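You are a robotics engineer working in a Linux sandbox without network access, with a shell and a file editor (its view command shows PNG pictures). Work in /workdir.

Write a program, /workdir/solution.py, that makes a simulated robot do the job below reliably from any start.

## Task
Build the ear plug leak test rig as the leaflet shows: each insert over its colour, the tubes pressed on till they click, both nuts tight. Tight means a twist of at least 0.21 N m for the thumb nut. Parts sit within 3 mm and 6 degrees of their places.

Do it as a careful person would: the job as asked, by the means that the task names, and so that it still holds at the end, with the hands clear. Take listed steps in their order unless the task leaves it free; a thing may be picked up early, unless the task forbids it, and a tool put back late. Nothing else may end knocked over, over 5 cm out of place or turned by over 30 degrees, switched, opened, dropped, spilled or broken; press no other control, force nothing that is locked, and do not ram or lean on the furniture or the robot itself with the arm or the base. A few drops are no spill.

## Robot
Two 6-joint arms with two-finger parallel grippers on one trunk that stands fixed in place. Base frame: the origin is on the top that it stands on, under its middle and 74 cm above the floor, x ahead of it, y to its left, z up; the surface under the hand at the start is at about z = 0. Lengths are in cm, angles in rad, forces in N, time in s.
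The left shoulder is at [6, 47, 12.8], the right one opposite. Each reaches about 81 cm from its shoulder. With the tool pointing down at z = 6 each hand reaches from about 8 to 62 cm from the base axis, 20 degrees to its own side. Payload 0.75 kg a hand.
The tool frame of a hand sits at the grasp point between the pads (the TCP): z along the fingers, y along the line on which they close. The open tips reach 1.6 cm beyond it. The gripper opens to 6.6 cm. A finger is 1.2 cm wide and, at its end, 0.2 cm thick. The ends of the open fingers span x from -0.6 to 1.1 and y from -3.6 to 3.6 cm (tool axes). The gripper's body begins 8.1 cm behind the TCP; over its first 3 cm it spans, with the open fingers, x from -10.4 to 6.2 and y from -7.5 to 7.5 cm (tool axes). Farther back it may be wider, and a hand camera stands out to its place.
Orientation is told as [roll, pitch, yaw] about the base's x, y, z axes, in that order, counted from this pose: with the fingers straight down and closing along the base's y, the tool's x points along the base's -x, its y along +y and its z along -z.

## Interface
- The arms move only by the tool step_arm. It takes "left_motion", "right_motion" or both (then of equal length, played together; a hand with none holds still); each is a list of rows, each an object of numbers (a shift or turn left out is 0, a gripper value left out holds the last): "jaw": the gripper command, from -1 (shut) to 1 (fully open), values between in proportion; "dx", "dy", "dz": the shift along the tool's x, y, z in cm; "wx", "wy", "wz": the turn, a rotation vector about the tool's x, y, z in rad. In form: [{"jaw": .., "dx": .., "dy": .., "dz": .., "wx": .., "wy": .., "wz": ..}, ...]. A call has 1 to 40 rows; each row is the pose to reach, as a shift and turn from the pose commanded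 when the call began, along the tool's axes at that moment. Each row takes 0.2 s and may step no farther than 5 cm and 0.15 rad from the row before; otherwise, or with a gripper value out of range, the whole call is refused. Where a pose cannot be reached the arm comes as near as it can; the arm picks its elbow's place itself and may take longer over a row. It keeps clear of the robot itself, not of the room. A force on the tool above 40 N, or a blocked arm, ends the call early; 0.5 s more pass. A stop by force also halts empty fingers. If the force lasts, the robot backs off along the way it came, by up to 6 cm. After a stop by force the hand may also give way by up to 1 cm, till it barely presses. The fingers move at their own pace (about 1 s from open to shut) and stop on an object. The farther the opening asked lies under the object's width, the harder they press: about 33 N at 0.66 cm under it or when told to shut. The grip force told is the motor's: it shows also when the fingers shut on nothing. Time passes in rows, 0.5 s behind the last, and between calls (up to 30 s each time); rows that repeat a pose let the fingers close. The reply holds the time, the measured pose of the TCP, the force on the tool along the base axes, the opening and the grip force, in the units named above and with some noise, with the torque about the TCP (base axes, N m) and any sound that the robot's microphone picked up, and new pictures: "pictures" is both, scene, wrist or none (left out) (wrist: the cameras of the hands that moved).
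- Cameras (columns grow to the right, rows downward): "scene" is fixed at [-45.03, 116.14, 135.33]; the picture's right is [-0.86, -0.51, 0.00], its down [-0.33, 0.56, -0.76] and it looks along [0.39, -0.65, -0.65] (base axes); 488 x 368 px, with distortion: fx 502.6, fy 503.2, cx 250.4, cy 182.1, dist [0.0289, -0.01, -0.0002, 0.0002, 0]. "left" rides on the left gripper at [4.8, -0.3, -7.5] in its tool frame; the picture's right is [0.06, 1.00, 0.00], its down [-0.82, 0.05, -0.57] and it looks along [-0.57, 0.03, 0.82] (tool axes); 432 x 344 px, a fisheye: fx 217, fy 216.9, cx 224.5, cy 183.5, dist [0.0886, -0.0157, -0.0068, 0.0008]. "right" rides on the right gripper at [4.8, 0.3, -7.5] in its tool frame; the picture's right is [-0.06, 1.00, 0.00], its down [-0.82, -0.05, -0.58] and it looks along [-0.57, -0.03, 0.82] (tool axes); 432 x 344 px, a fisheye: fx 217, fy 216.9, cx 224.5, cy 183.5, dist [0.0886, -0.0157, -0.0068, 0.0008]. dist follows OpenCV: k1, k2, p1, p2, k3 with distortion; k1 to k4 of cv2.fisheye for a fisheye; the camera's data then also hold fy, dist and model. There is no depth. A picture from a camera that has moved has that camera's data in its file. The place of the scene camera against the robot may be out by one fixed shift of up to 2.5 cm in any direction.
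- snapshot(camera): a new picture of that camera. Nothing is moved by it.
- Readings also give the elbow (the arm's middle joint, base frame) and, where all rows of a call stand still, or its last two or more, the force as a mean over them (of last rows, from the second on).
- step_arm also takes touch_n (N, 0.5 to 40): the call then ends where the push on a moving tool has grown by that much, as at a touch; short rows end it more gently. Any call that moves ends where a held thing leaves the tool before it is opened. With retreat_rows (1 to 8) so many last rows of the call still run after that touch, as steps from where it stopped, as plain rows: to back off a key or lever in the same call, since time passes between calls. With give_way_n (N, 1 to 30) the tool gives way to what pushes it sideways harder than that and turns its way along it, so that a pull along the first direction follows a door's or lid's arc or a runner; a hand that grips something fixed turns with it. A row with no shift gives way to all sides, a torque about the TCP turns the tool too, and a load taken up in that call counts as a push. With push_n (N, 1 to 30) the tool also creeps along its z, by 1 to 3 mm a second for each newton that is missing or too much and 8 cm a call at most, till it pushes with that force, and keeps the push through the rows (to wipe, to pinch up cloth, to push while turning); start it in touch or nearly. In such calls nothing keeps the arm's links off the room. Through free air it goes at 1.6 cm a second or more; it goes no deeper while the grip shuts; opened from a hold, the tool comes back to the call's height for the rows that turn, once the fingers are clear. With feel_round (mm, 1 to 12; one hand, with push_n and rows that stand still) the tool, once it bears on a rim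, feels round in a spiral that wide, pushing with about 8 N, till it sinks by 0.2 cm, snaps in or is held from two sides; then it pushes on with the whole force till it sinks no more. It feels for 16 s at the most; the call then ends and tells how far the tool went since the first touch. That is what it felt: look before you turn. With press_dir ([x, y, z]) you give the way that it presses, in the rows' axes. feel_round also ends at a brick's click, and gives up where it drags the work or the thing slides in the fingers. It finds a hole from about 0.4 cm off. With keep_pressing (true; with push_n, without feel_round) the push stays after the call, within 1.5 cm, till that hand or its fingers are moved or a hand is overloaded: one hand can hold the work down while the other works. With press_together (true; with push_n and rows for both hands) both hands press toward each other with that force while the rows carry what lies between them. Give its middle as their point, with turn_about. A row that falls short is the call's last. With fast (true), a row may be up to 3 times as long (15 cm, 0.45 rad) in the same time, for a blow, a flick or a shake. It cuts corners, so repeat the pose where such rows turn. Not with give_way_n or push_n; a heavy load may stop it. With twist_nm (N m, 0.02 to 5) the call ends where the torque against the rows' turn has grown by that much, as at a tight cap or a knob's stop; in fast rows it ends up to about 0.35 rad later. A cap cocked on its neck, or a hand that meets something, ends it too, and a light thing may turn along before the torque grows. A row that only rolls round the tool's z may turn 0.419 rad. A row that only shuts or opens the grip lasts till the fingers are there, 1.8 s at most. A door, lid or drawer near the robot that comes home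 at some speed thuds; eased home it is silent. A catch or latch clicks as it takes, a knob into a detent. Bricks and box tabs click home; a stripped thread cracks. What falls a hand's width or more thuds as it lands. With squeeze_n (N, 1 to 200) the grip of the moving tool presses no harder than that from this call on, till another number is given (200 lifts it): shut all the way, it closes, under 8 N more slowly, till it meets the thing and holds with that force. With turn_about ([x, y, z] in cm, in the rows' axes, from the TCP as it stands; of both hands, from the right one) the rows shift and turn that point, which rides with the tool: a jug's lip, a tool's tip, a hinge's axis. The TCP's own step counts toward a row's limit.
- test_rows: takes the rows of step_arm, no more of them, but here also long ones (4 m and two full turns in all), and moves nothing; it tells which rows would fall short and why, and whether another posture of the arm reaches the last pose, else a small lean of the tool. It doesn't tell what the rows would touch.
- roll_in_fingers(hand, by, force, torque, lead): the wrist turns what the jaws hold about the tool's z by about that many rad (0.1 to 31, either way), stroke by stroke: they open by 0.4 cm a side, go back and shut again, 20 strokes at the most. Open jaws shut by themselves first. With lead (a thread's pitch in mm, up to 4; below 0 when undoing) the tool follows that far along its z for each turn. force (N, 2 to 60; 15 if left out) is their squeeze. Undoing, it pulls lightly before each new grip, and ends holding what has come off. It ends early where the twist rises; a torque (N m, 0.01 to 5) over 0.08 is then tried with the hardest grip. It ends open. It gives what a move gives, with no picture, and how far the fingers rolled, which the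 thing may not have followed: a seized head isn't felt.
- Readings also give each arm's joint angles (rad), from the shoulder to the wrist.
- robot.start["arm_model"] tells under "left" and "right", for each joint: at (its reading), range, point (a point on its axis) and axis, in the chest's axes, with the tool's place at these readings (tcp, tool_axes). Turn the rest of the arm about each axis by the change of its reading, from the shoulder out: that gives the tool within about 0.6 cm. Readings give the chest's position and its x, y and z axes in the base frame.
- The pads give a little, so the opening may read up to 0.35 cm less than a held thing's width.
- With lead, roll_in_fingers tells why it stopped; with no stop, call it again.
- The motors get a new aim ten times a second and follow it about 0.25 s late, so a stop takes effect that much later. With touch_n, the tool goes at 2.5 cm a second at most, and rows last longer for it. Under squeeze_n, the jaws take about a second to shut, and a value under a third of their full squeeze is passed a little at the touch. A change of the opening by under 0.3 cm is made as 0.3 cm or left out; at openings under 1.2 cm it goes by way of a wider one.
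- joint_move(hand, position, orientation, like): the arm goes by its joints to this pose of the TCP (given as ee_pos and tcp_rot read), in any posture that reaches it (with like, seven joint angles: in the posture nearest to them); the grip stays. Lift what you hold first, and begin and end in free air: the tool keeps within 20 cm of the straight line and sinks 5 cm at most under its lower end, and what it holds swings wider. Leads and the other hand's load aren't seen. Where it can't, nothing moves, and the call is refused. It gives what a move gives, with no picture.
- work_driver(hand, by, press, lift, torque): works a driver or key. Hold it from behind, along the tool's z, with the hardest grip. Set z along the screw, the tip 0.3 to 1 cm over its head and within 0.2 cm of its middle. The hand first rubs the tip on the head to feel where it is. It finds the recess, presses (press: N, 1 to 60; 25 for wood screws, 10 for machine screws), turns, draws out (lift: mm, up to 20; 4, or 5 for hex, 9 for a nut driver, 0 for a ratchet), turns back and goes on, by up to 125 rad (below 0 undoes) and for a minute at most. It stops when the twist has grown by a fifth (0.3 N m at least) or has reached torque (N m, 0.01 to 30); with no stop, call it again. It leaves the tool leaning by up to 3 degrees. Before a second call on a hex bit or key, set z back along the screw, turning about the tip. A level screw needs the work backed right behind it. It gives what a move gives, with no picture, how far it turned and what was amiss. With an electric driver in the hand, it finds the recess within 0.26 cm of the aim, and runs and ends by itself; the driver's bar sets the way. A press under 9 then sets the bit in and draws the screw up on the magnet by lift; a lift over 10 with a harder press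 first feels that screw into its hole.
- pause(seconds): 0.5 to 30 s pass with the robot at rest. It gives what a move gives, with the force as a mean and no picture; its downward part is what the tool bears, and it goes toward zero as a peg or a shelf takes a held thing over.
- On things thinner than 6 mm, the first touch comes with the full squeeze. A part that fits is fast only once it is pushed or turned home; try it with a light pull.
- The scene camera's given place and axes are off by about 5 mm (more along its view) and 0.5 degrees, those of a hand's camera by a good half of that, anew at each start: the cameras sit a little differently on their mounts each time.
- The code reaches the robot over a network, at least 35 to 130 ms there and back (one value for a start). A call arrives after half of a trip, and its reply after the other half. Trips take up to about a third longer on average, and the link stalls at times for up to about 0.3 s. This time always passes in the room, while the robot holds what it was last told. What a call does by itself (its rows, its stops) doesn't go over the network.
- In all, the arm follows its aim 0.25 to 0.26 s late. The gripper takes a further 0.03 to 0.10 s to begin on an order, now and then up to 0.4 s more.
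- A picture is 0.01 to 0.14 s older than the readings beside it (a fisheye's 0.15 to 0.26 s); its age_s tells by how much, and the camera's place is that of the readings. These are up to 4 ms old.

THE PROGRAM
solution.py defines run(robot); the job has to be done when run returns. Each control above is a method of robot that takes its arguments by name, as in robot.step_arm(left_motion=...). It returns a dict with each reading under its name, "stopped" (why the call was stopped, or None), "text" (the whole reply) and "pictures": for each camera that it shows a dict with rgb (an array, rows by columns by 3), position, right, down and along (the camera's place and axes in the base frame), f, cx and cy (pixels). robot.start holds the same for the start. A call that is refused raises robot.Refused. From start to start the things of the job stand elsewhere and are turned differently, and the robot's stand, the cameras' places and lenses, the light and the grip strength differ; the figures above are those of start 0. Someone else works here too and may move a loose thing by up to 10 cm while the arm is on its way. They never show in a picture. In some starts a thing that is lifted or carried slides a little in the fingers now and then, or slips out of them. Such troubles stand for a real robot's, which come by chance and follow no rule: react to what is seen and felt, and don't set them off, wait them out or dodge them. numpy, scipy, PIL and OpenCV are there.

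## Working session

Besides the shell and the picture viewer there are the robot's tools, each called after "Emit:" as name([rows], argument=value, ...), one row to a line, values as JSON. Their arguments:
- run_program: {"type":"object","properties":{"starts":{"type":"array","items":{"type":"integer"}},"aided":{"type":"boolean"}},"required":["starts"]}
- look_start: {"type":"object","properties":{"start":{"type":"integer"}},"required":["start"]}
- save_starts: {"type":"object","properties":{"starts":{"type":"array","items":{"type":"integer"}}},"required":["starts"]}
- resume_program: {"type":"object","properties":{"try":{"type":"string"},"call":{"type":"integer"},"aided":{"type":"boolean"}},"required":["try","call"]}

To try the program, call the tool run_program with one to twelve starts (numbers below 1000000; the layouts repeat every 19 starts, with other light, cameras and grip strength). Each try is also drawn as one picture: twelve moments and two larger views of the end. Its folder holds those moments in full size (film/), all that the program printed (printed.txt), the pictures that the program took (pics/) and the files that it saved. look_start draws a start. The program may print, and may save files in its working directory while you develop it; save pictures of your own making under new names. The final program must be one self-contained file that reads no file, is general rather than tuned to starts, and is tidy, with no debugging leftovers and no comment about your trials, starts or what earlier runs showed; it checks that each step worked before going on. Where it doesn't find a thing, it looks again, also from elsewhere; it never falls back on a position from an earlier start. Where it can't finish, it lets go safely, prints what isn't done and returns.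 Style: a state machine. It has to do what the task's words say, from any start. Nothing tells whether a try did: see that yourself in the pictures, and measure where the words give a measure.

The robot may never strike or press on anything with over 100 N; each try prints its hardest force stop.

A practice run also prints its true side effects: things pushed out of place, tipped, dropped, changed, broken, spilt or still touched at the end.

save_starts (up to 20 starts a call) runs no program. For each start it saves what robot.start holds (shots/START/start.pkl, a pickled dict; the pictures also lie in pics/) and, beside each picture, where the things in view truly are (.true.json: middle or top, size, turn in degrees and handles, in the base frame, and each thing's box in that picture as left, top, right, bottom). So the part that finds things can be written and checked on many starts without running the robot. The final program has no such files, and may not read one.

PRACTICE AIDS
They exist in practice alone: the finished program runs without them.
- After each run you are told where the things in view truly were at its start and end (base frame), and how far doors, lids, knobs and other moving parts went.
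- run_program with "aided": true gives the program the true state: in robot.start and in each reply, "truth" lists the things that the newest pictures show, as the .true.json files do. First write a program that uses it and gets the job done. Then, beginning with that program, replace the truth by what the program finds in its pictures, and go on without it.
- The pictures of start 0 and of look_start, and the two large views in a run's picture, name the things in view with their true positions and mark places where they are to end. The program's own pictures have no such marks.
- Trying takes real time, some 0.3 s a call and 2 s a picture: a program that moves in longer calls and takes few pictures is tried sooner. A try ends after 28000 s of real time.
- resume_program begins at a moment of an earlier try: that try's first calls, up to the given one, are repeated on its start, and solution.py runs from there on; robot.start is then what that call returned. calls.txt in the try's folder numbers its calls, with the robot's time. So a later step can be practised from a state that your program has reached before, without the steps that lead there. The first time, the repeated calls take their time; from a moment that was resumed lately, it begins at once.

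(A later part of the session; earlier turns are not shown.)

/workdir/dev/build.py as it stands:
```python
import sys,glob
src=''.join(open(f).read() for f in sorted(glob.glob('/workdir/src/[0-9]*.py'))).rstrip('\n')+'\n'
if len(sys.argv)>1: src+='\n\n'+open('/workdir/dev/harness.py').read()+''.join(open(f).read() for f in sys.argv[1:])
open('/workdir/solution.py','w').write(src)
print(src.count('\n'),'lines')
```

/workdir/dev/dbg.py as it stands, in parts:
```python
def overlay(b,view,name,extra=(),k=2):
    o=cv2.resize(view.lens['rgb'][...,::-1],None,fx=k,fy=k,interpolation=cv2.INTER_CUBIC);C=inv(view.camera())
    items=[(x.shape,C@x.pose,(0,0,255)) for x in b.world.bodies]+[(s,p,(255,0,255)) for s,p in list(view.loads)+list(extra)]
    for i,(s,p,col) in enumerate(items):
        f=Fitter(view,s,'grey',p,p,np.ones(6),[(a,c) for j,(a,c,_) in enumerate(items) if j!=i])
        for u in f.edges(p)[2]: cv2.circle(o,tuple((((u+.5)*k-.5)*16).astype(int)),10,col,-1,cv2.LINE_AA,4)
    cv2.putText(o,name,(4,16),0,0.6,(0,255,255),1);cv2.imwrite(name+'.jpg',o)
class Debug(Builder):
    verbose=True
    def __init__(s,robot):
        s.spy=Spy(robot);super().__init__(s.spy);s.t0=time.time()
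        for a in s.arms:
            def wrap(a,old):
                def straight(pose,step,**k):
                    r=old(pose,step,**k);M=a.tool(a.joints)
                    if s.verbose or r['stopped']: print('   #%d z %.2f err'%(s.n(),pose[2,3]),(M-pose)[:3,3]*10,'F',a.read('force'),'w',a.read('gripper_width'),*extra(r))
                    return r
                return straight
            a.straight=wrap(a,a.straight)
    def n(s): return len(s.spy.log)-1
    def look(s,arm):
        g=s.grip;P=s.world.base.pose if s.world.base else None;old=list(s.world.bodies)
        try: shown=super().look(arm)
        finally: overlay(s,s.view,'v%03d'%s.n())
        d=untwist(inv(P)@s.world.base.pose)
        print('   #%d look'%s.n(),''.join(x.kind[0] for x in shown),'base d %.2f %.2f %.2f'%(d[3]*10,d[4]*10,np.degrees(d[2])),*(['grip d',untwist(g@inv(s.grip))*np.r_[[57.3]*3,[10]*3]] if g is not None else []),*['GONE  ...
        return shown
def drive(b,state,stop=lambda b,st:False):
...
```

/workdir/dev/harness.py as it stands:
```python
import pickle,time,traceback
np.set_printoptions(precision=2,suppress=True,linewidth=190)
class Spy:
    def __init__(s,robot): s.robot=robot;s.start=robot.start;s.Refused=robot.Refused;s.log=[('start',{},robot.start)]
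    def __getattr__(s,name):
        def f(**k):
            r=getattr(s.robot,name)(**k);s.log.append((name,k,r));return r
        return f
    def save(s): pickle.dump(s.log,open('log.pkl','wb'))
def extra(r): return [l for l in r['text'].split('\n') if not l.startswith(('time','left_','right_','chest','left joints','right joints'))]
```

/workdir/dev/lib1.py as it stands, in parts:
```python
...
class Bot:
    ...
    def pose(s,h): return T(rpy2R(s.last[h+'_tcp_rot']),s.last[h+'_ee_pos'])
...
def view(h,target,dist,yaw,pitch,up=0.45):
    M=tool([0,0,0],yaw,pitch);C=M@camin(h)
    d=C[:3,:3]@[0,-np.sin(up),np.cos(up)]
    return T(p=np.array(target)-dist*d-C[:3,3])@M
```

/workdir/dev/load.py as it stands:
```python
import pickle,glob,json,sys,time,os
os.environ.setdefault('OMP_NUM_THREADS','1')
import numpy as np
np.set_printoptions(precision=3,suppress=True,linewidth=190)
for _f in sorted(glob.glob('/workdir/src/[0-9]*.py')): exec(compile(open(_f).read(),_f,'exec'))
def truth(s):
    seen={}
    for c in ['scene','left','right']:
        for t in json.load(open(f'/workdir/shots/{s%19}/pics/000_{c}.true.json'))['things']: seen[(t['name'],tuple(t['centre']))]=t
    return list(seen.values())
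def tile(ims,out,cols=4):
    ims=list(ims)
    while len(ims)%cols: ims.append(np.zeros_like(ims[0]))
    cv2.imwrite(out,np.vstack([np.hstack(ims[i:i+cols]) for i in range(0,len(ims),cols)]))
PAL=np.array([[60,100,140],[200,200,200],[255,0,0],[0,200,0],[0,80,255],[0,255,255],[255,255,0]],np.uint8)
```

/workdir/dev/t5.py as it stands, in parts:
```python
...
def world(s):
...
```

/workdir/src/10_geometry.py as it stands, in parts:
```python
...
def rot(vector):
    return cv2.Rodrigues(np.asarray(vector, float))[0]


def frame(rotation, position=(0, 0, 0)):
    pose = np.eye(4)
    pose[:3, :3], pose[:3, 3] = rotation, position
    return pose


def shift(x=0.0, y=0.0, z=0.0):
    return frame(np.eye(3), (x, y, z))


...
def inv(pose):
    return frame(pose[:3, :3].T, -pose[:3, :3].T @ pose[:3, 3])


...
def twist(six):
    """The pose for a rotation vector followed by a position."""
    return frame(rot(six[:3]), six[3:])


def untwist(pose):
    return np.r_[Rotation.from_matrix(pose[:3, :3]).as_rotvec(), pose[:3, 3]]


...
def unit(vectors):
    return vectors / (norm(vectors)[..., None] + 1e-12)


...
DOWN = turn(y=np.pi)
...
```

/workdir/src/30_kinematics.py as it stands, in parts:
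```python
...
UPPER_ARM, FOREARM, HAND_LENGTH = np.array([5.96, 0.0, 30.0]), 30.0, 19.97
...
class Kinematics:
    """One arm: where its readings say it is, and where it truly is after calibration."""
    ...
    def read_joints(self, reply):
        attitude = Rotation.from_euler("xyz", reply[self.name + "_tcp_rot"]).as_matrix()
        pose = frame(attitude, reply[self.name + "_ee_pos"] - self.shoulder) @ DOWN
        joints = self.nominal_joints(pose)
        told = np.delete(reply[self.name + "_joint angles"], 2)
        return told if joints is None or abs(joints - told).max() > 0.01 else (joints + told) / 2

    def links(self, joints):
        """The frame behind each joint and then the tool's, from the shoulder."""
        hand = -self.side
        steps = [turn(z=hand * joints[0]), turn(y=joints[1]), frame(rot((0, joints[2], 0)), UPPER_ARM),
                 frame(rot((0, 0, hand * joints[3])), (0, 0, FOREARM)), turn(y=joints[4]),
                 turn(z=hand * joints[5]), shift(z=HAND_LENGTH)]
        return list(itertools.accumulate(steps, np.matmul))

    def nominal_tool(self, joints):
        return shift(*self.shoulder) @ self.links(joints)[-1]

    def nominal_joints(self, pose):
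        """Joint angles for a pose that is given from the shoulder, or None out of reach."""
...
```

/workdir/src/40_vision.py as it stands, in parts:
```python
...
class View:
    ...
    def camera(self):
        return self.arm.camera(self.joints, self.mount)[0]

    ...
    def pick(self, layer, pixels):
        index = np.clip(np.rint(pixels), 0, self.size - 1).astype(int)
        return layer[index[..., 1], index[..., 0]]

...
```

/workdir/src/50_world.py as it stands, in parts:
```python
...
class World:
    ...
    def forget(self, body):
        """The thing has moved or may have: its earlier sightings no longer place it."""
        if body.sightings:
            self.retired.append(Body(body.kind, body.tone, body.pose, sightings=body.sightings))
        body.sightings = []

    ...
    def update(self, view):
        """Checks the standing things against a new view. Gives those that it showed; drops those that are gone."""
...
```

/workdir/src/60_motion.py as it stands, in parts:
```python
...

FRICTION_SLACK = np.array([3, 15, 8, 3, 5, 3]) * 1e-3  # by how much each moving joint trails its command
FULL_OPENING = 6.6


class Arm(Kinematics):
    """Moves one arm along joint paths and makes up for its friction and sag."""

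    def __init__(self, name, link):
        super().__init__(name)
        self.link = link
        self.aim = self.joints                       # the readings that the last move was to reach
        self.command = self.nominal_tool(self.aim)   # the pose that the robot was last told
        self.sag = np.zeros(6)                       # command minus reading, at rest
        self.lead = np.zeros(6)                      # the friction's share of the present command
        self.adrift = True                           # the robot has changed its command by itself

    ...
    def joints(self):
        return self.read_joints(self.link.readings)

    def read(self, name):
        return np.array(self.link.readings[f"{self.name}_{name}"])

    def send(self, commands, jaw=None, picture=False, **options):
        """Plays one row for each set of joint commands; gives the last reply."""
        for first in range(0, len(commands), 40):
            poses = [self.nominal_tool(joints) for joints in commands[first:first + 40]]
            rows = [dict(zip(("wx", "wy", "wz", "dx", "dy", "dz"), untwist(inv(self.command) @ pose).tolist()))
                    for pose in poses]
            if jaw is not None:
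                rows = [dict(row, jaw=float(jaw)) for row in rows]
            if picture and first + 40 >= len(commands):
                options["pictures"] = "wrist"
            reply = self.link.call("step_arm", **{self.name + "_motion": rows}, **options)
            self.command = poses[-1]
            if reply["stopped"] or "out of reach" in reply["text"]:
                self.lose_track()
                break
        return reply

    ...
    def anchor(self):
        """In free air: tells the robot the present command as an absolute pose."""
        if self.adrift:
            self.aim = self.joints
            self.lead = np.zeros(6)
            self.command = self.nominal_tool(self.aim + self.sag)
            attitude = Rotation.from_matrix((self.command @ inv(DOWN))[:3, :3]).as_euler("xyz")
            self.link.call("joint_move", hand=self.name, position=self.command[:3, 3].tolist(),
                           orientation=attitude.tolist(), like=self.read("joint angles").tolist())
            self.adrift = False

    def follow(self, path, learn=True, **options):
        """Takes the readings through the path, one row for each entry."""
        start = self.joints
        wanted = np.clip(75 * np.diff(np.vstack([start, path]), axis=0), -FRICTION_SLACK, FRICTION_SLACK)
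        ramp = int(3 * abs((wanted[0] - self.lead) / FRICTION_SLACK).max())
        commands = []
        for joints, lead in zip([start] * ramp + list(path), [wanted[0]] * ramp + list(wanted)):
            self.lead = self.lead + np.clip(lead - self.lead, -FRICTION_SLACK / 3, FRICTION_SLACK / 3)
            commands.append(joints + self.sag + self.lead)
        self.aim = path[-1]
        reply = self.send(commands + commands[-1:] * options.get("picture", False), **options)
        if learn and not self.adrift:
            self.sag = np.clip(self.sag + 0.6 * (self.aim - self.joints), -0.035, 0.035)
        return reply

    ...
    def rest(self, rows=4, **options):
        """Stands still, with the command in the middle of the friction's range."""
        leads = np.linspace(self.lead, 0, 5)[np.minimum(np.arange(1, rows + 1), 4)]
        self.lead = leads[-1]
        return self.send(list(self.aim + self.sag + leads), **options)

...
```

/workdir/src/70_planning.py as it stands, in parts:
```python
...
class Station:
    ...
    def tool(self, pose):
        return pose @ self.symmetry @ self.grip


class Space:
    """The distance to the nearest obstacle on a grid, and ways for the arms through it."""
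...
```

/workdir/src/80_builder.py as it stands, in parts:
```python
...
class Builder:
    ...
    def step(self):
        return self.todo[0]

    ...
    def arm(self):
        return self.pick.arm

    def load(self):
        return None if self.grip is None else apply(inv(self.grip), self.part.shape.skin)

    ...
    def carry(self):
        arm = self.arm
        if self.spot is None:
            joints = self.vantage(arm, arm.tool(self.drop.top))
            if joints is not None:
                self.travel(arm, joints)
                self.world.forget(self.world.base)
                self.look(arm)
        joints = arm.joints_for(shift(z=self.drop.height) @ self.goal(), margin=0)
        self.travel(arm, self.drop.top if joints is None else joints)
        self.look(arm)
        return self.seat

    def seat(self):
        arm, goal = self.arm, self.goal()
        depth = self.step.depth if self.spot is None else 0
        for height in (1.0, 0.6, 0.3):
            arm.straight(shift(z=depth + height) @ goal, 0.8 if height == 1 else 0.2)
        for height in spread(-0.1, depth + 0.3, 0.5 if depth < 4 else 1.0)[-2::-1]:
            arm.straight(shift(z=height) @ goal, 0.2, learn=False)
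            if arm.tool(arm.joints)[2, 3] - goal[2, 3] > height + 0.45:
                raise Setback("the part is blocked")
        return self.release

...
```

View /workdir/dev/m.png

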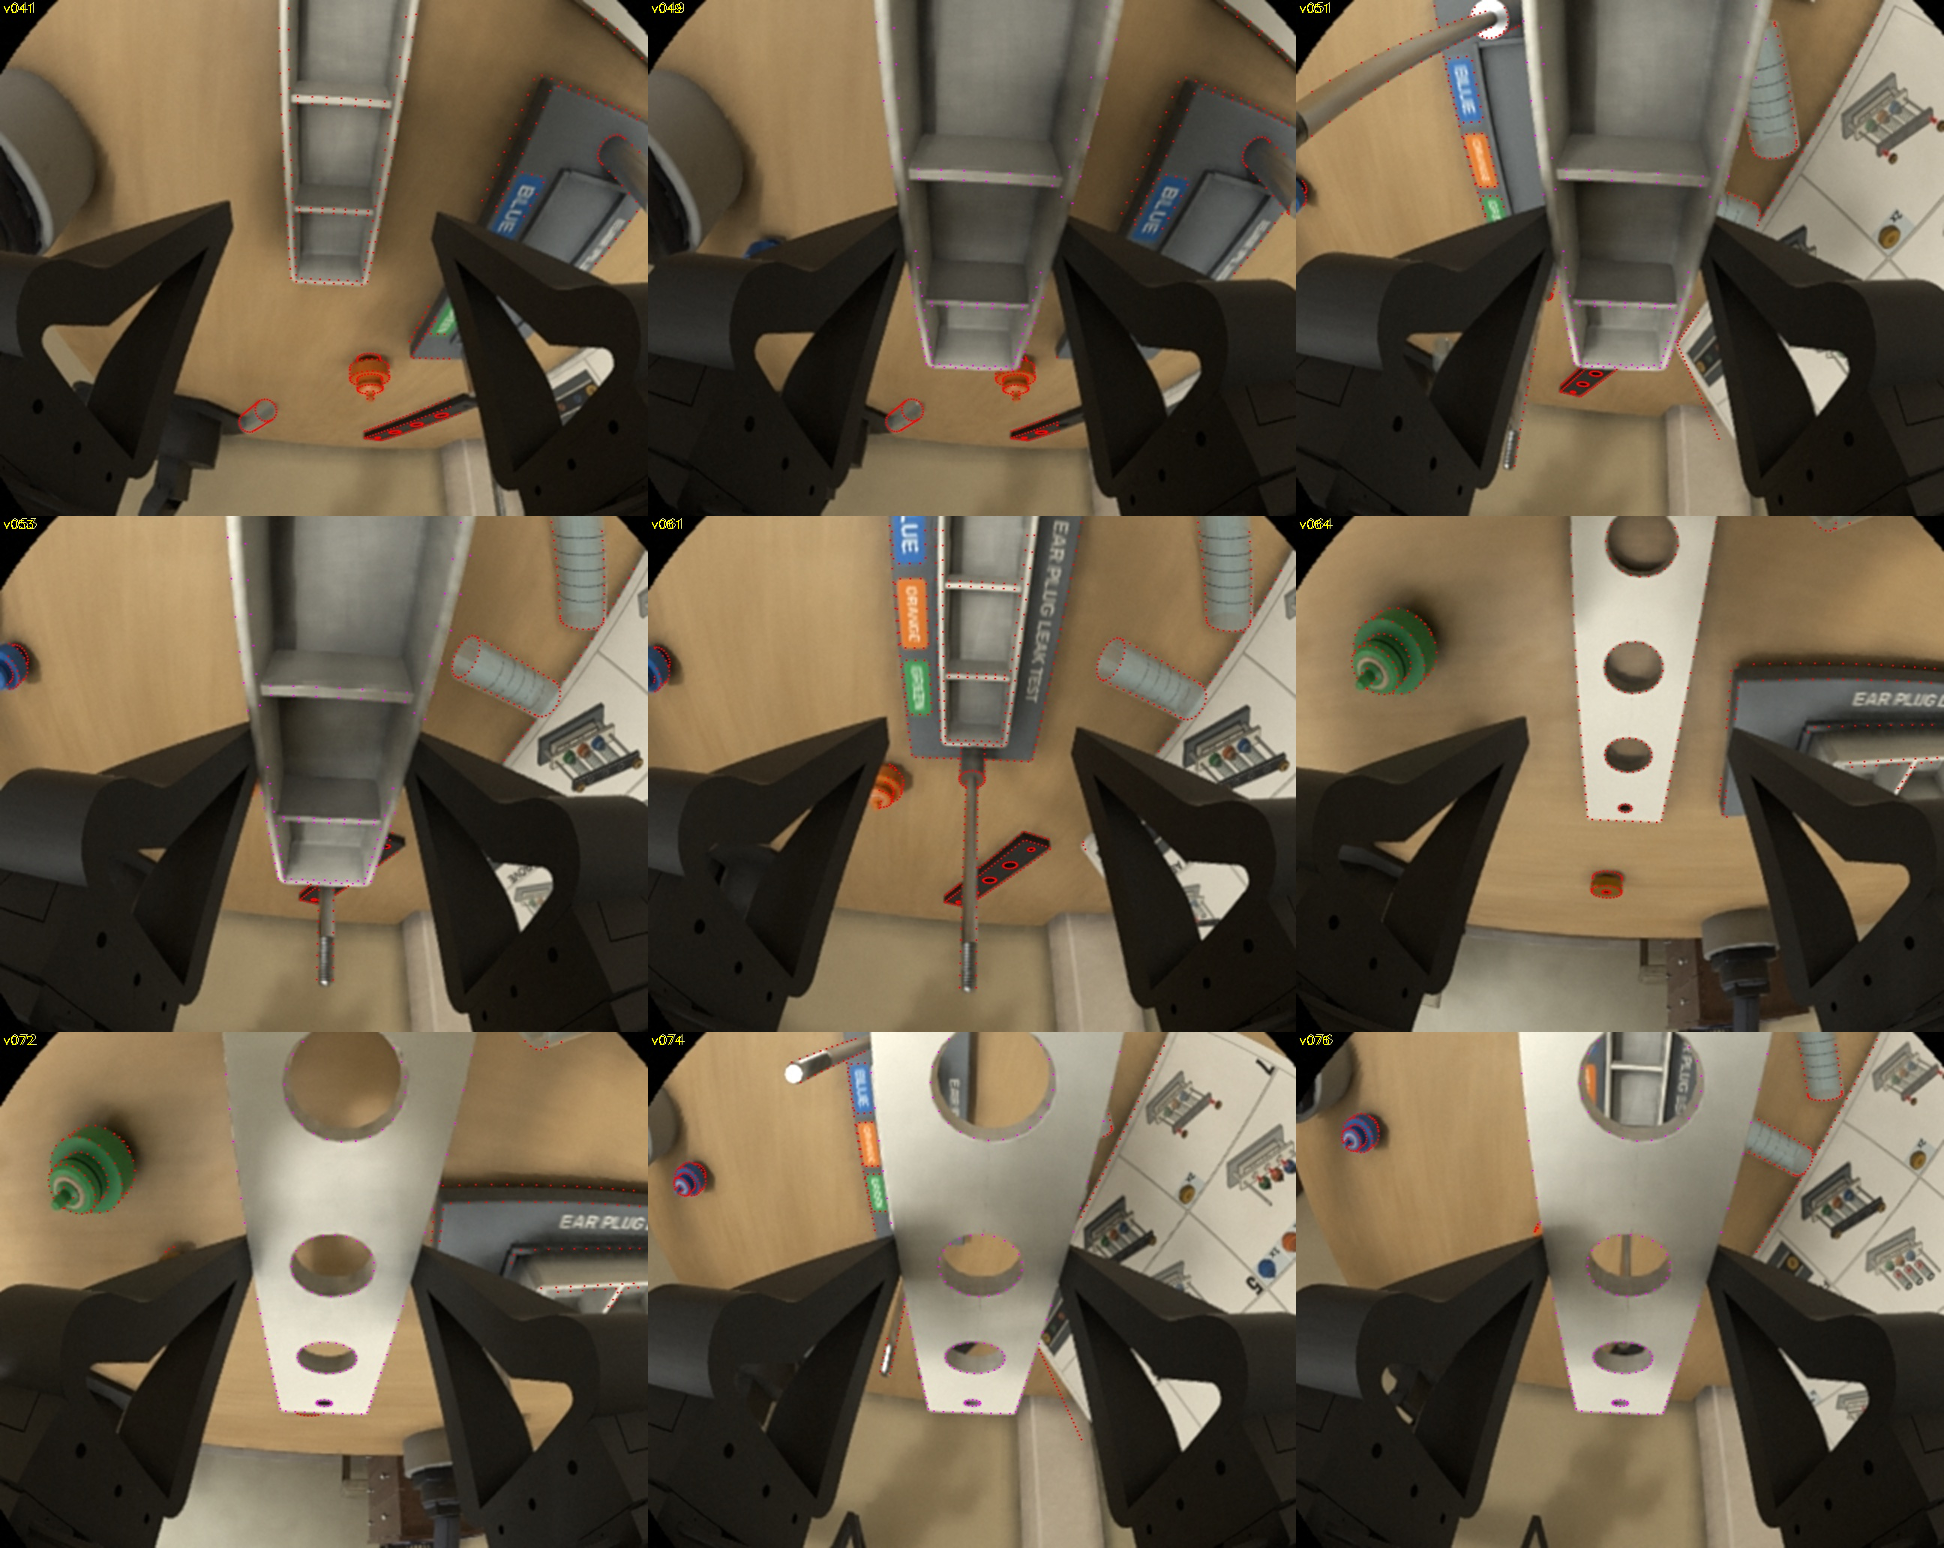

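```bash
cd /workdir && cat > dev/sag.py <<'EOF'
exec(open('/workdir/dev/load.py').read())
def data(run):
    log=pickle.load(open(run+'/log.pkl','rb'));out={}
    for h in('left','right'):
        K=Kinematics(h);q=K.read_joints(log[0][2]);cmd=K.nominal_tool(q);rows=[];ok=False;hist=[q]
        J=lambda T:K.nominal_joints(shift(*-K.shoulder)@T)
        for n,(name,k,r) in enumerate(log[1:],1):
            if name=='joint_move' and k['hand']==h:
                cmd=frame(Rotation.from_euler('xyz',k['orientation']).as_matrix(),k['position'])@DOWN;ok=True;hist.append(J(cmd));continue
            if name=='step_arm' and h+'_motion' in k:
                ps=[cmd@twist([x.get(a,0) for a in('wx','wy','wz','dx','dy','dz')]) for x in k[h+'_motion']];cmd=ps[-1]
                if r['stopped']: ok=False
                cs=[J(p) for p in ps]
                if any(c is None for c in cs): continue
                q1=K.read_joints(r)
                if ok: rows.append((n,q,q1,np.array(cs),r[h+'_gripper_width'],r['time'],np.array(r[h+'_force'])))
                q=q1
        out[h]=(K,rows)
    return out
if __name__=='__main__':
  for run in sys.argv[1:]:
    for h,(K,rows) in data(run).items():
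        for n,q0,q1,cs,w,t,F in rows:
            L=K.links(q1);wr=np.hypot(*L[3][:2,3]);el=L[2][:2,3]@unit(L[3][:2,3])
            print(h[0],n,'wr %.0f el %.0f'%(wr,el),'dq',np.rint((q1-q0)*1e3)[:3],'e',np.rint((cs[-1]-q1)*1e3),'t %.0f'%t)
EOF
python dev/sag.py runs/011_start19
```

```text
l 2 wr 24 el -5 dq [ 127. -297.   50.] e [  2. -22.   2.  -2.   1.  -0.] t 4
l 5 wr 37 el 7 dq [ 300.  397. -366.] e [  4.  -2. -10.   2.   1.   3.] t 12
l 6 wr 37 el 7 dq [ 0. -0. -1.] e [  1. -25.  -0.   0.  -7.   0.] t 14
l 7 wr 27 el -3 dq [ 423. -328.  364.] e [  3. -24.  -4.   2.   8.   4.] t 18
l 8 wr 27 el -3 dq [-2. -0. -0.] e [  2.  -7. -16.  -2.   2.   2.] t 20
l 9 wr 42 el 13 dq [ 393.  524. -631.] e [  2.  -4. -10.   1.  -6.  -1.] t 23
l 10 wr 42 el 13 dq [ 0.  0. -0.] e [ -2. -25.   2.   7.  -4.  -4.] t 25
l 11 wr 42 el 12 dq [108.  -8.  54.] e [  3. -31.  -0.  -9.  -4.   6.] t 29
l 12 wr 42 el 12 dq [ 1. -1. -0.] e [ -0. -29. -10.  -4.   2.  -1.] t 31
l 13 wr 45 el 17 dq [-361.  161. -299.] e [ -2.  -2. -18.   4.   7.  -5.] t 35
l 14 wr 45 el 17 dq [-0.  0. -5.] e [  2. -15.  -7.  -2.  -1.   0.] t 36
l 15 wr 37 el 7 dq [-135. -329.  535.] e [ -3. -34.   1.   5.  -9.  -3.] t 41
l 16 wr 37 el 7 dq [-0.  0.  1.] e [ -0. -20.  -7.   4.   0.  -0.] t 43
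l 17 wr 44 el 15 dq [-204.  268. -427.] e [ -3.   2. -20.   7.   8.  -3.] t 47
l 18 wr 44 el 15 dq [ -0.   3. -11.] e [  1. -12.  -4.   4.  -4.   0.] t 49
l 19 wr 45 el 16 dq [-38.  40. -99.] e [  1. -15.  -4.  -6.  -3.  11.] t 54
l 20 wr 45 el 16 dq [ 5. -1. 23.] e [  1. -25. -10.   1.   4.  -2.] t 56
l 21 wr 24 el -6 dq [-491. -745.  858.] e [ -1. -23.   3.   0.  -5.   6.] t 60
l 39 wr 40 el 13 dq [1201.  632.  -12.] e [  0.  -2. -13.  -1.  -9.  -0.] t 138
l 40 wr 40 el 13 dq [-1.  0. -1.] e [ -4. -16.  -7.   4.  -3.  -3.] t 139
l 41 wr 40 el 13 dq [-0.  0. -0.] e [ -5. -20.  -5.   5.  -2.  -2.] t 141
l 42 wr 40 el 13 dq [-5. -1.  7.] e [ -3. -37.  -1.   7.  -2. -10.] t 143
l 43 wr 40 el 14 dq [ 2. 27. 37.] e [ 2. -0. -3.  3. -2. -8.] t 146
l 44 wr 40 el 15 dq [-3. 40. 15.] e [-1. -3.  4. -4. -5. -3.] t 149
l 45 wr 40 el 15 dq [ 5. 11. 10.] e [  1.  -3.   4.  -1. -10.   2.] t 151
l 46 wr 40 el 15 dq [-4.  7.  7.] e [-2. -4.  2.  3. -7.  0.] t 154
l 47 wr 40 el 15 dq [ 2.  0. -0.] e [  0. -20.  -6.   1.   2.  -4.] t 156
l 48 wr 40 el 13 dq [ -4. -89. -64.] e [  1. -37. -22.  -2.   9.   2.] t 159
l 49 wr 40 el 13 dq [ 1. -0. -6.] e [  4. -23. -12.   0.   0.  -1.] t 160
l 50 wr 49 el 19 dq [-417.  225. -586.] e [ -4.  -8.   8.   1. -10.  -1.] t 166
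l 51 wr 49 el 19 dq [-1. -0.  6.] e [ -1. -25.  -0.   3.  -5.   0.] t 168
l 52 wr 50 el 20 dq [170.  45. -69.] e [ -6.  -6.  -2.   7.   0. -11.] t 174
l 53 wr 50 el 20 dq [-4.  0. -5.] e [ -1. -21.  -9.  -1.  -2.  -1.] t 175
l 54 wr 50 el 21 dq [  2.  68. 192.] e [-2. -9.  3.  3. -3. -5.] t 180
l 55 wr 50 el 22 dq [-5.  4.  7.] e [-2. -9.  3. -2. -9.  2.] t 182
l 56 wr 50 el 22 dq [3. 2. 5.] e [ 3. -8.  4. -0. -8.  2.] t 185
l 57 wr 50 el 22 dq [ 2.  1. 14.] e [ 2. -3. -4. -2. -1.  1.] t 187
l 58 wr 50 el 22 dq [-4.  8. -3.] e [ -0.  -5. -11.  -1.  -8.   8.] t 190
l 59 wr 50 el 22 dq [ 0.  0. -0.] e [ -0. -24.  -4.  -1.   1.  -1.] t 192
l 60 wr 50 el 20 dq [   1.  -77. -208.] e [  1. -45. -18.  -8.   4.   8.] t 196
l 61 wr 50 el 20 dq [ 0. -1. -2.] e [  1. -33. -11.   5.   1.   1.] t 198
l 62 wr 46 el 18 dq [-304.  -84.  382.] e [ -3. -35.  -5.   3.   4.  -4.] t 206
l 63 wr 46 el 18 dq [-0. -1. -1.] e [  0. -26. -13.   2.   5.   3.] t 207
l 64 wr 46 el 18 dq [-0. -0. -0.] e [  1. -23. -15.   1.   6.   4.] t 209
l 65 wr 46 el 18 dq [  2.   0. -11.] e [  2.  -8. -12.   4.   2.   5.] t 211
l 66 wr 46 el 19 dq [-0. 27. 47.] e [-3.  1. -4.  8.  4. -2.] t 214
l 67 wr 46 el 20 dq [ 0. 36. 19.] e [-1. -0. -3.  0. -1. -1.] t 216
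l 68 wr 46 el 20 dq [-4. 16.  2.] e [ 1. -4.  1. -2. -5. -0.] t 219
l 69 wr 46 el 20 dq [7. 5. 5.] e [ 1. -4.  2.  6. -3. -5.] t 221
l 70 wr 46 el 20 dq [-5.  0. -0.] e [  1. -20.  -5.  -1.  -2.   3.] t 224
l 71 wr 46 el 18 dq [ -0. -65. -70.] e [  1. -49. -12.   4.   3.   7.] t 226
l 72 wr 46 el 18 dq [ 0. -3. -1.] e [  0. -41.  -1.   6.  -2.  -2.] t 228
l 73 wr 48 el 19 dq [ 137.   31. -620.] e [  1.  -9. -13.   2.  -7.   5.] t 236
l 74 wr 48 el 19 dq [ 0. -1.  2.] e [ -3. -20.  -6.   6.  -1.   2.] t 238
l 75 wr 50 el 21 dq [ 162.   80. -127.] e [  2.  -5. -21.   1.   3.   5.] t 241
l 76 wr 50 el 21 dq [ -0.   4. -11.] e [ -1. -21.  -7.   0.   0.   2.] t 243
l 77 wr 50 el 21 dq [-5. -0. 77.] e [ -1. -49.  -5.   5.   2.  -1.] t 245
l 78 wr 50 el 21 dq [ 2. -6. 12.] e [  6. -55.   2.  -2.  -6.   5.] t 248
l 79 wr 50 el 21 dq [  4. -12.  27.] e [  3. -51.  -6.  -1.  -2.   3.] t 250
l 80 wr 50 el 20 dq [-3. -8. 29.] e [ -0. -51.   8.  -1. -12.  -5.] t 253
l 81 wr 50 el 20 dq [ 3. -3. 45.] e [  3. -54.   5.   4.  -8.  -1.] t 256
l 82 wr 50 el 20 dq [-3. -4. 44.] e [ -0. -54.   1.   0.  -6.   1.] t 259
l 83 wr 50 el 20 dq [ 2. -3. 26.] e [  4. -52.  11.  -1. -14.   1.] t 262
l 84 wr 50 el 20 dq [ 1. -2. 45.] e [  3. -46.  -0.   5.  -4.   0.] t 265
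l 85 wr 50 el 20 dq [-2. -1. 29.] e [ -1. -25.   2.   1.  -7.  -1.] t 268
l 86 wr 50 el 20 dq [ 2. -0. 29.] e [  3. -16.   3.   1. -10.  -0.] t 272
l 87 wr 50 el 20 dq [-2.  1. 30.] e [  1. -13.  -0.   2.  -3.   1.] t 275
r 4 wr 25 el -5 dq [ 123. -288.   48.] e [  6. -30.   2.  -0.  -1.   5.] t 8
r 22 wr 36 el 7 dq [ 308.  377. -354.] e [  2.   6. -21.   4.   6.   2.] t 64
r 23 wr 36 el 7 dq [ -3.   2. -10.] e [  1. -12.  -9.  -1.  -0.   2.] t 66
r 24 wr 27 el -3 dq [ 419. -311.  347.] e [  7. -28.   5.   2.   5.   3.] t 70
r 25 wr 27 el -3 dq [ 5. -0.  3.] e [  0. -15.  -2.  -0.  -0.   1.] t 72
r 26 wr 42 el 13 dq [ 390.  515. -616.] e [  3.  -3. -10.  -3.  -7.  -3.] t 75
r 27 wr 42 el 12 dq [ 0. -0. -0.] e [ -1. -22.  -1.   1.  -2.  -5.] t 77
r 28 wr 42 el 12 dq [109.  -3.  54.] e [  3. -31.  -3.  -6.   2.   5.] t 81
r 29 wr 42 el 12 dq [ 1. -0. -0.] e [ -2. -33. -16.   0.   5.   1.] t 83
r 30 wr 45 el 17 dq [-363.  158. -308.] e [ -2.  -4. -15.   1.   1.  -4.] t 86
r 31 wr 45 el 17 dq [-0.  1. -0.] e [  1. -17.  -5.  -3.  -1.  -1.] t 88
r 32 wr 37 el 8 dq [-137. -328.  537.] e [ -2. -37.   1.   3.  -5.  -4.] t 93
r 33 wr 37 el 7 dq [-0. -1.  0.] e [  2. -22.  -8.   1.  -2.  -0.] t 95
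r 34 wr 44 el 15 dq [-205.  275. -439.] e [ 1. -7. -9.  1. -1. -1.] t 99
r 35 wr 44 el 15 dq [-0.  0.  0.] e [  5. -23.   3.  -2.  -5.   4.] t 101
r 36 wr 45 el 16 dq [-31.  25. -79.] e [ -2. -13. -17.   1.   5.   4.] t 106
r 37 wr 45 el 16 dq [-0.  0. -0.] e [  0. -17. -12.   1.   6.  -1.] t 108
r 38 wr 24 el -6 dq [-495. -739.  862.] e [  3. -21.  -2.  -4.   0.   8.] t 112
```

```bash
cd /workdir && cat > dev/sag2.py <<'EOF'
exec(open('/workdir/dev/sag.py').read().split("if __name__")[0])
import matplotlib
EOF
python -c "import matplotlib" ; cat > dev/sag2.py <<'EOF'
exec(open('/workdir/dev/sag.py').read().split("if __name__")[0])
for run in sys.argv[1:]:
    log=pickle.load(open(run+'/log.pkl','rb'))
    for h,(K,rows) in data(run).items():
        K.mounts=[np.zeros(6)]
        E=[];T=[];W=[];D=[]
        for n,q0,q1,cs,w,t,F in rows:
            Jw=K.camera(q1,np.eye(4))[1][:,:6];p=K.tool(q1)[:3,3]
            Jv=(Jw[3:].T+np.cross(Jw[:3].T,p)).T/100
            tau=Jv.T@F+Jw[:3].T@np.array(log[n][2][h+'_torque'])
            L=K.links(q1);wr=np.hypot(*L[3][:2,3]);el=L[2][:2,3]@unit(L[3][:2,3])
            E.append(cs[-1]-q1);T.append(tau);W.append((wr,el));D.append(q1-q0)
        E,T,W,D=map(np.array,(E,T,W,D))
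        if len(E)<25: continue
        for j in range(6):
            A=np.c_[T[:,j],np.ones(len(E)),W[:,0]-40];c=np.linalg.lstsq(A,E[:,j]*1e3,rcond=None)[0]
            print(run[-11:],h,j,'mrad/Nm, const, /wr',c,'res %.1f'%np.std(A@c-E[:,j]*1e3),'tau range',T[:,j].min().round(2),T[:,j].max().round(2))
        for n,e,t,w,d in list(zip([r[0] for r in rows],E,T,W,D))[-36:]: print(n,'%.0f'%w[0],np.rint(d*1e3),t.round(2))
EOF
python dev/sag2.py runs/011_start19; sed -n 1,12p runs/011_start19/calls.txt | cut -c1-200
```

```text
011_start19 left 0 mrad/Nm, const, /wr [-3.066  0.079  0.011] res 2.1 tau range -0.88 0.92
011_start19 left 1 mrad/Nm, const, /wr [ -4.407 -18.607  -0.501] res 15.4 tau range -1.42 2.37
011_start19 left 2 mrad/Nm, const, /wr [-3.226 -5.809  0.091] res 5.0 tau range -3.05 3.61
011_start19 left 3 mrad/Nm, const, /wr [0.575 1.229 0.013] res 3.5 tau range -0.35 0.27
011_start19 left 4 mrad/Nm, const, /wr [ 0.976 -1.207 -0.154] res 4.8 tau range -2.8 2.57
011_start19 left 5 mrad/Nm, const, /wr [-31.794   0.144   0.012] res 3.9 tau range -0.06 0.05
52 50 [170.  45. -69. -57. -12. 189.] [ 0.18 -1.05 -0.63  0.04  0.03 -0.03]
53 50 [ -4.   0.  -5.   6.  12. -13.] [ 0.92  1.61  2.75  0.26  1.53 -0.  ]
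54 50 [   2.   68.  192.   13. -266.  -24.] [ 0.04 -0.88 -0.8   0.06 -0.16  0.02]
55 50 [-5.  4.  7. -2. -4. -1.] [ 0.14 -1.42 -1.42  0.09 -0.43  0.02]
56 50 [  3.   2.   5.   2. -12.   1.] [-0.88 -0.77 -0.99 -0.24 -0.36 -0.02]
57 50 [  2.   1.  14.  -2. -20.  -6.] [-0.18 -0.97 -1.04 -0.04 -0.32 -0.  ]
58 50 [-4.  8. -3.  5. -5. -3.] [-0.12 -1.32  2.35 -0.09  2.36 -0.06]
59 50 [ 0.  0. -0.  1. -4. -1.] [-0.41  0.61  0.99 -0.09  0.41  0.02]
60 50 [   1.  -77. -208.  -12.  301.   27.] [ 0.05  1.83  1.3  -0.02  0.18 -0.03]
61 50 [  0.  -1.  -2. -12.  -0.   9.] [-0.    1.02  0.56 -0.04  0.03  0.  ]
62 46 [ -304.   -84.   382.   100.   118. -2085.] [-0.05 -0.34 -2.09  0.07 -1.34  0.04]
63 46 [-0. -1. -1.  0.  9. -7.] [ 0.3   0.66  0.97  0.03  0.23 -0.02]
64 46 [-0. -0. -0.  1.  1. -1.] [-0.3   0.59  0.3  -0.18 -0.15 -0.01]
65 46 [  2.   0. -11.  -0.   8.   3.] [-0.37  0.84  2.32 -0.35  1.17 -0.05]
66 46 [ -0.  27.  47.   1. -84. -10.] [ 0.1  -0.77 -0.76  0.09 -0.07  0.02]
67 46 [  0.  36.  19.  13. -42. -11.] [-0.21 -1.05 -1.12 -0.06 -0.21 -0.01]
68 46 [ -4.  16.   2.  -6. -14.  -3.] [ 0.18 -0.86 -0.63  0.11  0.08 -0.02]
69 46 [  7.   5.   5.  -0. -13.   4.] [-0.25 -0.58 -0.31 -0.12  0.18 -0.04]
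70 46 [-5.  0. -0.  5.  5. -8.] [ 0.26  0.7   0.25  0.06 -0.13  0.02]
71 46 [ -0. -65. -70. -15. 145.  26.] [-0.09  2.    1.14 -0.05 -0.33  0.03]
72 46 [ 0. -3. -1.  4. -4.  8.] [ 0.06  0.83  0.23 -0.09 -0.34 -0.01]
73 48 [ 137.   31. -620.  -47.  177. 1942.] [ 0.11  2.09  3.44 -0.    2.39  0.  ]
74 48 [ 0. -1.  2. -0. -2.  0.] [ 0.14  0.89  1.15  0.07  0.6  -0.01]
75 50 [ 162.   80. -127.  -42.   34.  160.] [ 0.01  2.37  3.61  0.02  2.57 -0.02]
76 50 [ -0.   4. -11.   3.  -2.   0.] [ 0.39 -0.79 -1.66  0.12 -1.3   0.01]
77 50 [ -5.  -0.  77.   4. -56.  -3.] [ 0.08 -0.46 -2.86  0.04 -2.67  0.03]
78 50 [ 2. -6. 12. -0. -4. -7.] [-0.59 -0.59 -3.05 -0.21 -2.8   0.03]
79 50 [  4. -12.  27.  -1. -19.  10.] [-0.19 -0.09 -2.6  -0.05 -2.53 -0.01]
80 50 [ -3.  -8.  29.  -0. -26.  -5.] [ 0.51 -0.2  -2.36  0.22 -2.18  0.02]
81 50 [  3.  -3.  45.   1. -41.  -6.] [-0.23  0.23 -2.2  -0.13 -2.17  0.03]
82 50 [ -3.  -4.  44.   1. -37.  -6.] [-0.22 -0.07 -2.73 -0.08 -2.46 -0.  ]
83 50 [  2.  -3.  26.  -1. -26.  -3.] [-0.12 -0.34 -2.25 -0.05 -1.83 -0.  ]
84 50 [  1.  -2.  45.   0. -43.  -2.] [-0.07 -0.46 -2.47  0.02 -1.91  0.05]
85 50 [ -2.  -1.  29.   5. -29.  -2.] [ 0.32 -0.37 -1.35  0.05 -0.95 -0.05]
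86 50 [  2.  -0.  29.  -5. -28.  -3.] [-0.11 -0.88 -1.41  0.03 -0.72  0.05]
87 50 [ -2.   1.  30.   6. -38.  -4.] [ 0.   -0.38 -1.09  0.02 -0.66  0.03]
1 0.8 s joint_move
2 4.2 s step_arm
3 5.0 s joint_move
4 8.5 s step_arm
5 12.5 s step_arm
6 14.1 s step_arm
7 17.9 s step_arm
8 19.5 s step_arm
9 23.3 s step_arm
10 24.9 s step_arm
11 29.2 s step_arm
12 30.7 s step_armTraceback (most recent call last):
  File "<string>", line 1, in <module>
    import matplotlib
ModuleNotFoundError: No module named 'matplotlib'
```

```bash
cd /workdir && cat > dev/replay.py <<'EOF'
exec(open('/workdir/dev/load.py').read())
exec(open('/workdir/dev/harness.py').read());exec(open('/workdir/dev/dbg.py').read())
Spy.save=lambda s:None
class Fake:
    class Refused(Exception): pass
    def __init__(s,run): s.log=pickle.load(open(run+'/log.pkl','rb'));s.start=s.log[0][2];s.i=0
    def __getattr__(s,name):
        def f(**k):
            s.i+=1;assert s.log[s.i][0]==name,(s.i,name,s.log[s.i][0]);return s.log[s.i][2]
        return f
if __name__=='__main__':
    import cProfile,pstats
    f=Fake(os.path.abspath(sys.argv[1]));os.makedirs('/tmp/rp',exist_ok=True);os.chdir('/tmp/rp')
    b=Debug(f);b.verbose=False
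    drive(b,b.survey,lambda b,st:st.__name__=='plan')
    p=cProfile.Profile();p.enable();drive(b,b.plan);p.disable()
    pstats.Stats(p).sort_stats('cumtime').print_stats(28)
EOF
python dev/replay.py runs/011_start19 2>&1 | cut -c1-150 | tail -75
```

```text
#0 t0/0 survey tray at x = 0.0
#38 t112/19 plan tray at x = 0.0
    left [17.93  3.46  1.3 ] cost 0.6 1.5 tilt -14 h 5.5 10.5 
#38 t112/20 approach tray at x = 0.0
   #41 look bti base d 0.04 0.09 0.00
#41 t141/21 grasp tray at x = 0.0
   #49 look bi base d 0.06 0.05 0.00 grip d [-0.75 -0.2  -0.06 -0.96  0.33  0.25]
#49 t160/22 carry tray at x = 0.0
   #51 look blt base d -0.09 0.05 -0.15 grip d [-0.43  0.46 -0.09 -0.44 -0.2   0.16]
   #53 look ltti base d -0.00 0.06 -0.02 grip d [ 0.18  0.13  0.01 -0.01  0.09 -0.08]
#53 t175/23 seat tray at x = 0.0
#58 t190/23 release tray at x = 0.0
   #61 look blttii base d 0.23 0.04 0.16
#61 t198/24 plan deck at x = 0.0
    left [35.05 15.98  0.5 ] cost 2.1 1.6 tilt -14 h 5.5 15.9 
#61 t198/26 approach deck at x = 0.0
   #64 look bdin base d 0.04 -0.16 -0.01
#64 t209/26 grasp deck at x = 0.0
   #72 look bi base d -0.01 -0.10 0.01 grip d [-0.1  -0.48 -0.09 -0.74 -0.02  0.21]
#72 t228/27 carry deck at x = 0.0
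   #74 look l base d 0.00 0.00 0.00 grip d [-0.4   0.25  0.15 -0.7  -0.21  0.67]
   #76 look ltti base d 0.00 0.00 0.00 grip d [ 0.48 -0.29 -0.13  0.5   0.16 -0.58]
#76 t243/29 seat deck at x = 0.0
Traceback (most recent call last):
  File "<string>", line 32, in drive
  File "/workdir/src/80_builder.py", line 200, in seat
    raise Setback("the part is blocked")
Setback: the part is blocked

         3014846 function calls (3010243 primitive calls) in 9.616 seconds

   Ordered by: cumulative time
   List reduced from 555 to 28 due to restriction <28>

   ncalls  tottime  percall  cumtime  percall filename:lineno(function)
        1    0.001    0.001    9.616    9.616 <string>:28(drive)
        9    0.001    0.000    4.703    0.523 <string>:21(look)
        9    0.000    0.000    4.392    0.488 /workdir/src/80_builder.py:73(look)
        9    0.002    0.000    3.581    0.398 /workdir/src/50_world.py:215(update)
        2    0.000    0.000    3.036    1.518 /workdir/src/80_builder.py:179(carry)
        2    0.000    0.000    2.581    1.290 /workdir/src/80_builder.py:128(plan)
        9    0.143    0.016    1.927    0.214 /workdir/src/50_world.py:115(solve)
     3559    0.055    0.000    1.911    0.001 /workdir/src/70_planning.py:73(clearance)
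       89    0.001    0.000    1.807    0.020 /workdir/src/40_vision.py:194(run)
        3    0.077    0.026    1.626    0.542 /workdir/src/70_planning.py:57(__init__)
    67502    1.607    0.000    1.607    0.000 {method 'reduce' of 'numpy.ufunc' objects}
6876/2531    0.005    0.000    1.539    0.001 {built-in method builtins.min}
        4    0.001    0.000    1.538    0.385 /workdir/src/70_planning.py:106(stations)
      360    0.001    0.000    1.537    0.004 /workdir/src/70_planning.py:102(best_station)
     1080    0.002    0.000    1.534    0.001 /workdir/src/70_planning.py:103(<genexpr>)
      720    0.036    0.000    1.533    0.002 /workdir/src/70_planning.py:82(station)
        2    0.000    0.000    1.439    0.719 /workdir/src/80_builder.py:147(approach)
       46    0.283    0.006    1.345    0.029 /workdir/src/20_shapes.py:69(distance)
     6533    0.046    0.000    1.226    0.000 /workdir/src/30_kinematics.py:61(true_links)
        1    0.000    0.000    1.176    1.176 /workdir/src/80_builder.py:203(release)
     2643    0.093    0.000    1.148    0.000 /workdir/src/30_kinematics.py:76(camera)
        2    0.000    0.000    1.113    0.557 /workdir/src/80_builder.py:159(grasp)
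        6    0.000    0.000    1.074    0.179 /workdir/src/80_builder.py:56(travel)
     7854    0.151    0.000    1.061    0.000 /workdir/src/30_kinematics.py:30(links)
        6    0.023    0.004    0.972    0.162 /workdir/src/70_planning.py:158(route)
       61    0.146    0.002    0.912    0.015 /workdir/src/40_vision.py:171(search)
      150    0.033    0.000    0.893    0.006 /workdir/src/40_vision.py:142(refine)
      506    0.033    0.000    0.890    0.002 /workdir/src/40_vision.py:124(edges)
```

```bash
cd /workdir && python - <<'EOF'
import re
p='src/60_motion.py';s=open(p).read()
s=s.replace('''FRICTION_SLACK = np.array([3, 15, 8, 3, 5, 3]) * 1e-3  # by how much each moving joint trails its command
FULL_OPENING = 6.6
''','''FULL_OPENING = 6.6


def friction(joints):
    """Command minus reading for each joint at rest, and by how much more it trails when it moves."""
    reach = rot((0, joints[1], 0))[0] @ UPPER_ARM + FOREARM * np.sin(joints[1] + joints[2])
    shoulder = 0.45 * max(reach, 20) - 1
    return np.array([[0, -3 - shoulder, -6, 0, 0, 0], [3, shoulder, 7, 3, 5, 3]]) * 1e-3
''')
s=s.replace('''        self.sag = np.zeros(6)                       # command minus reading, at rest
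        self.lead = np.zeros(6)                      # the friction's share of the present command
''','''        self.sag = np.zeros(6)                       # what the friction model has been found to miss
        self.lead = np.zeros(6)                      # from -1 to 1: the way each joint is being driven
''')
s=s.replace('''    def send(self''','''    def command_for(self, joints):
        middle, slack = friction(joints)
        return joints + self.sag + middle + self.lead * slack

    def send(self''')
s=s.replace("self.nominal_tool(self.aim + self.sag)","self.nominal_tool(self.command_for(self.aim))")
s=s.replace('''        wanted = np.clip(75 * np.diff(np.vstack([start, path]), axis=0), -FRICTION_SLACK, FRICTION_SLACK)
        ramp = int(3 * abs((wanted[0] - self.lead) / FRICTION_SLACK).max())
''','''        wanted = np.clip(75 * np.diff(np.vstack([start, path]), axis=0) / friction(start)[1], -1, 1)
        ramp = int(3 * abs(wanted[0] - self.lead).max())
''')
s=s.replace('''np.clip(lead - self.lead, -FRICTION_SLACK / 3, FRICTION_SLACK / 3)
            commands.append(joints + self.sag + self.lead)''','''np.clip(lead - self.lead, -1 / 3, 1 / 3)
            commands.append(self.command_for(joints))''')
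s=s.replace("-0.035, 0.035)","-0.02, 0.02)")
s=s.replace('''        leads = np.linspace(self.lead, 0, 5)[np.minimum(np.arange(1, rows + 1), 4)]
        self.lead = leads[-1]
        return self.send(list(self.aim + self.sag + leads), **options)''','''        commands = []
        for _ in range(rows):
            self.lead = self.lead - np.clip(self.lead, -1 / 3, 1 / 3)
            commands.append(self.command_for(self.aim))
        return self.send(commands, **options)''')
open(p,'w').write(s)
p='src/80_builder.py';s=open(p).read()
s=s.replace("                self.world.forget(self.world.base)\n","")
s=s.replace("arm.straight(shift(z=height) @ goal, 0.2, learn=False)","arm.straight(shift(z=height) @ goal, 0.2, learn=height > 0.3)")
s=s.replace("height + 0.45:","height + 0.6:")
open(p,'w').write(s)
p='dev/dbg.py';s=open(p).read()
s=s[:s.index('class Debug')]+'''_straight=Arm.straight
def straight(a,pose,step,**k):
    r=_straight(a,pose,step,**k);M=a.tool(a.joints)
    if Debug.verbose or r['stopped'] or extra(r): print('   #%d z %.2f err'%(a.link.robot.n(),pose[2,3]),((M-pose)[:3,3]*10).round(1),'F',a.read('force'),'w',a.read('gripper_width'),*extra(r))
    return r
Arm.straight=straight
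def register():
    m=types.ModuleType(__name__);m.__dict__.update(globals());sys.modules[__name__]=m
class Debug(Builder):
    verbose=True
    def __init__(s,robot):
        s.spy=Spy(robot);super().__init__(s.spy);s.t0=time.time()
    def n(s): return s.spy.n()
    def dump(s,state):
        register();keep=(s.spy,s.space,getattr(s,'view',None));s.spy=s.link.robot=s.space=None
        if keep[2] is not None: s.view=copy.copy(s.view);s.view.slopes=s.view.colour=s.view.ridges=None
        try: pickle.dump((s,state,keep[0].n()),open('state%03d.pkl'%keep[0].n(),'wb'))
        finally: s.spy,s.space,s.view=keep;s.link.robot=s.spy
    @staticmethod
    def resume(robot,path):
        register();s,state,n=pickle.load(open(path,'rb'));s.spy=s.link.robot=Spy(robot);s.spy.first=n;s.t0=time.time()
        s.space=Space([x for x in s.world.bodies if x is not s.part])
        return s,getattr(s,state)
    def look(s,arm):
        g=s.grip;P=s.world.base.pose if s.world.base else None;old=list(s.world.bodies)
        try: shown=super().look(arm)
        finally: overlay(s,s.view,'v%03d'%s.n())
        d=untwist(inv(P)@s.world.base.pose)
        print('   #%d look'%s.n(),''.join(x.kind[0] for x in shown),'base d %.1f %.1f %.1f'%(d[3]*10,d[4]*10,np.degrees(d[2])),*(['grip d',(untwist(g@inv(s.grip))*np.r_[[57.3]*3,[10]*3]).round(1)] if g is not None else []),*['GONE '+str(x) for x in old if x not in s.world.bodies])
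        return shown
def drive(b,state,stop=lambda b,st:False):
    try:
        while state:
            b.dump(state.__name__)
            if stop(b,state): break
            print('#%d t%.0f/%.0f %s %s'%(b.n(),b.link.readings['time'],time.time()-b.t0,state.__name__,b.step if b.todo else ''),flush=True)
            st=state;state=state()
            if st.__name__=='plan': print('   ',b.arm.name,b.part.centre,'cost %.1f %.1f'%(b.pick.cost,b.drop.cost),'tilt %.0f'%np.degrees(np.arctan2(-b.pick.grip[0,2],-b.pick.grip[2,2])),'h',b.pick.height,b.drop.height,'' if b.spot is None else b.spot[:2,3])
    except Exception: print(traceback.format_exc()[-900:])
    finally: b.spy.save()
'''
open(p,'w').write(s)
p='dev/harness.py';s=open(p).read()
s=s.replace('import pickle,time,traceback','import pickle,time,traceback,types,sys,copy').replace("    def __getattr__","    first=0\n    def n(s): return s.first+len(s.log)-1\n    def __getattr__")
open(p,'w').write(s)
EOF
cat > dev/e3.py <<'EOF'
def run(robot):
    import os;print(os.path.exists('/workdir/runs/011_start19/log.pkl'))
    b=Debug(robot);drive(b,b.survey,lambda b,st:b.step.kind=='tube' and st.__name__=='seat')
EOF
python dev/build.py dev/dbg.py dev/e3.py
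```

```text
1369 lines
```

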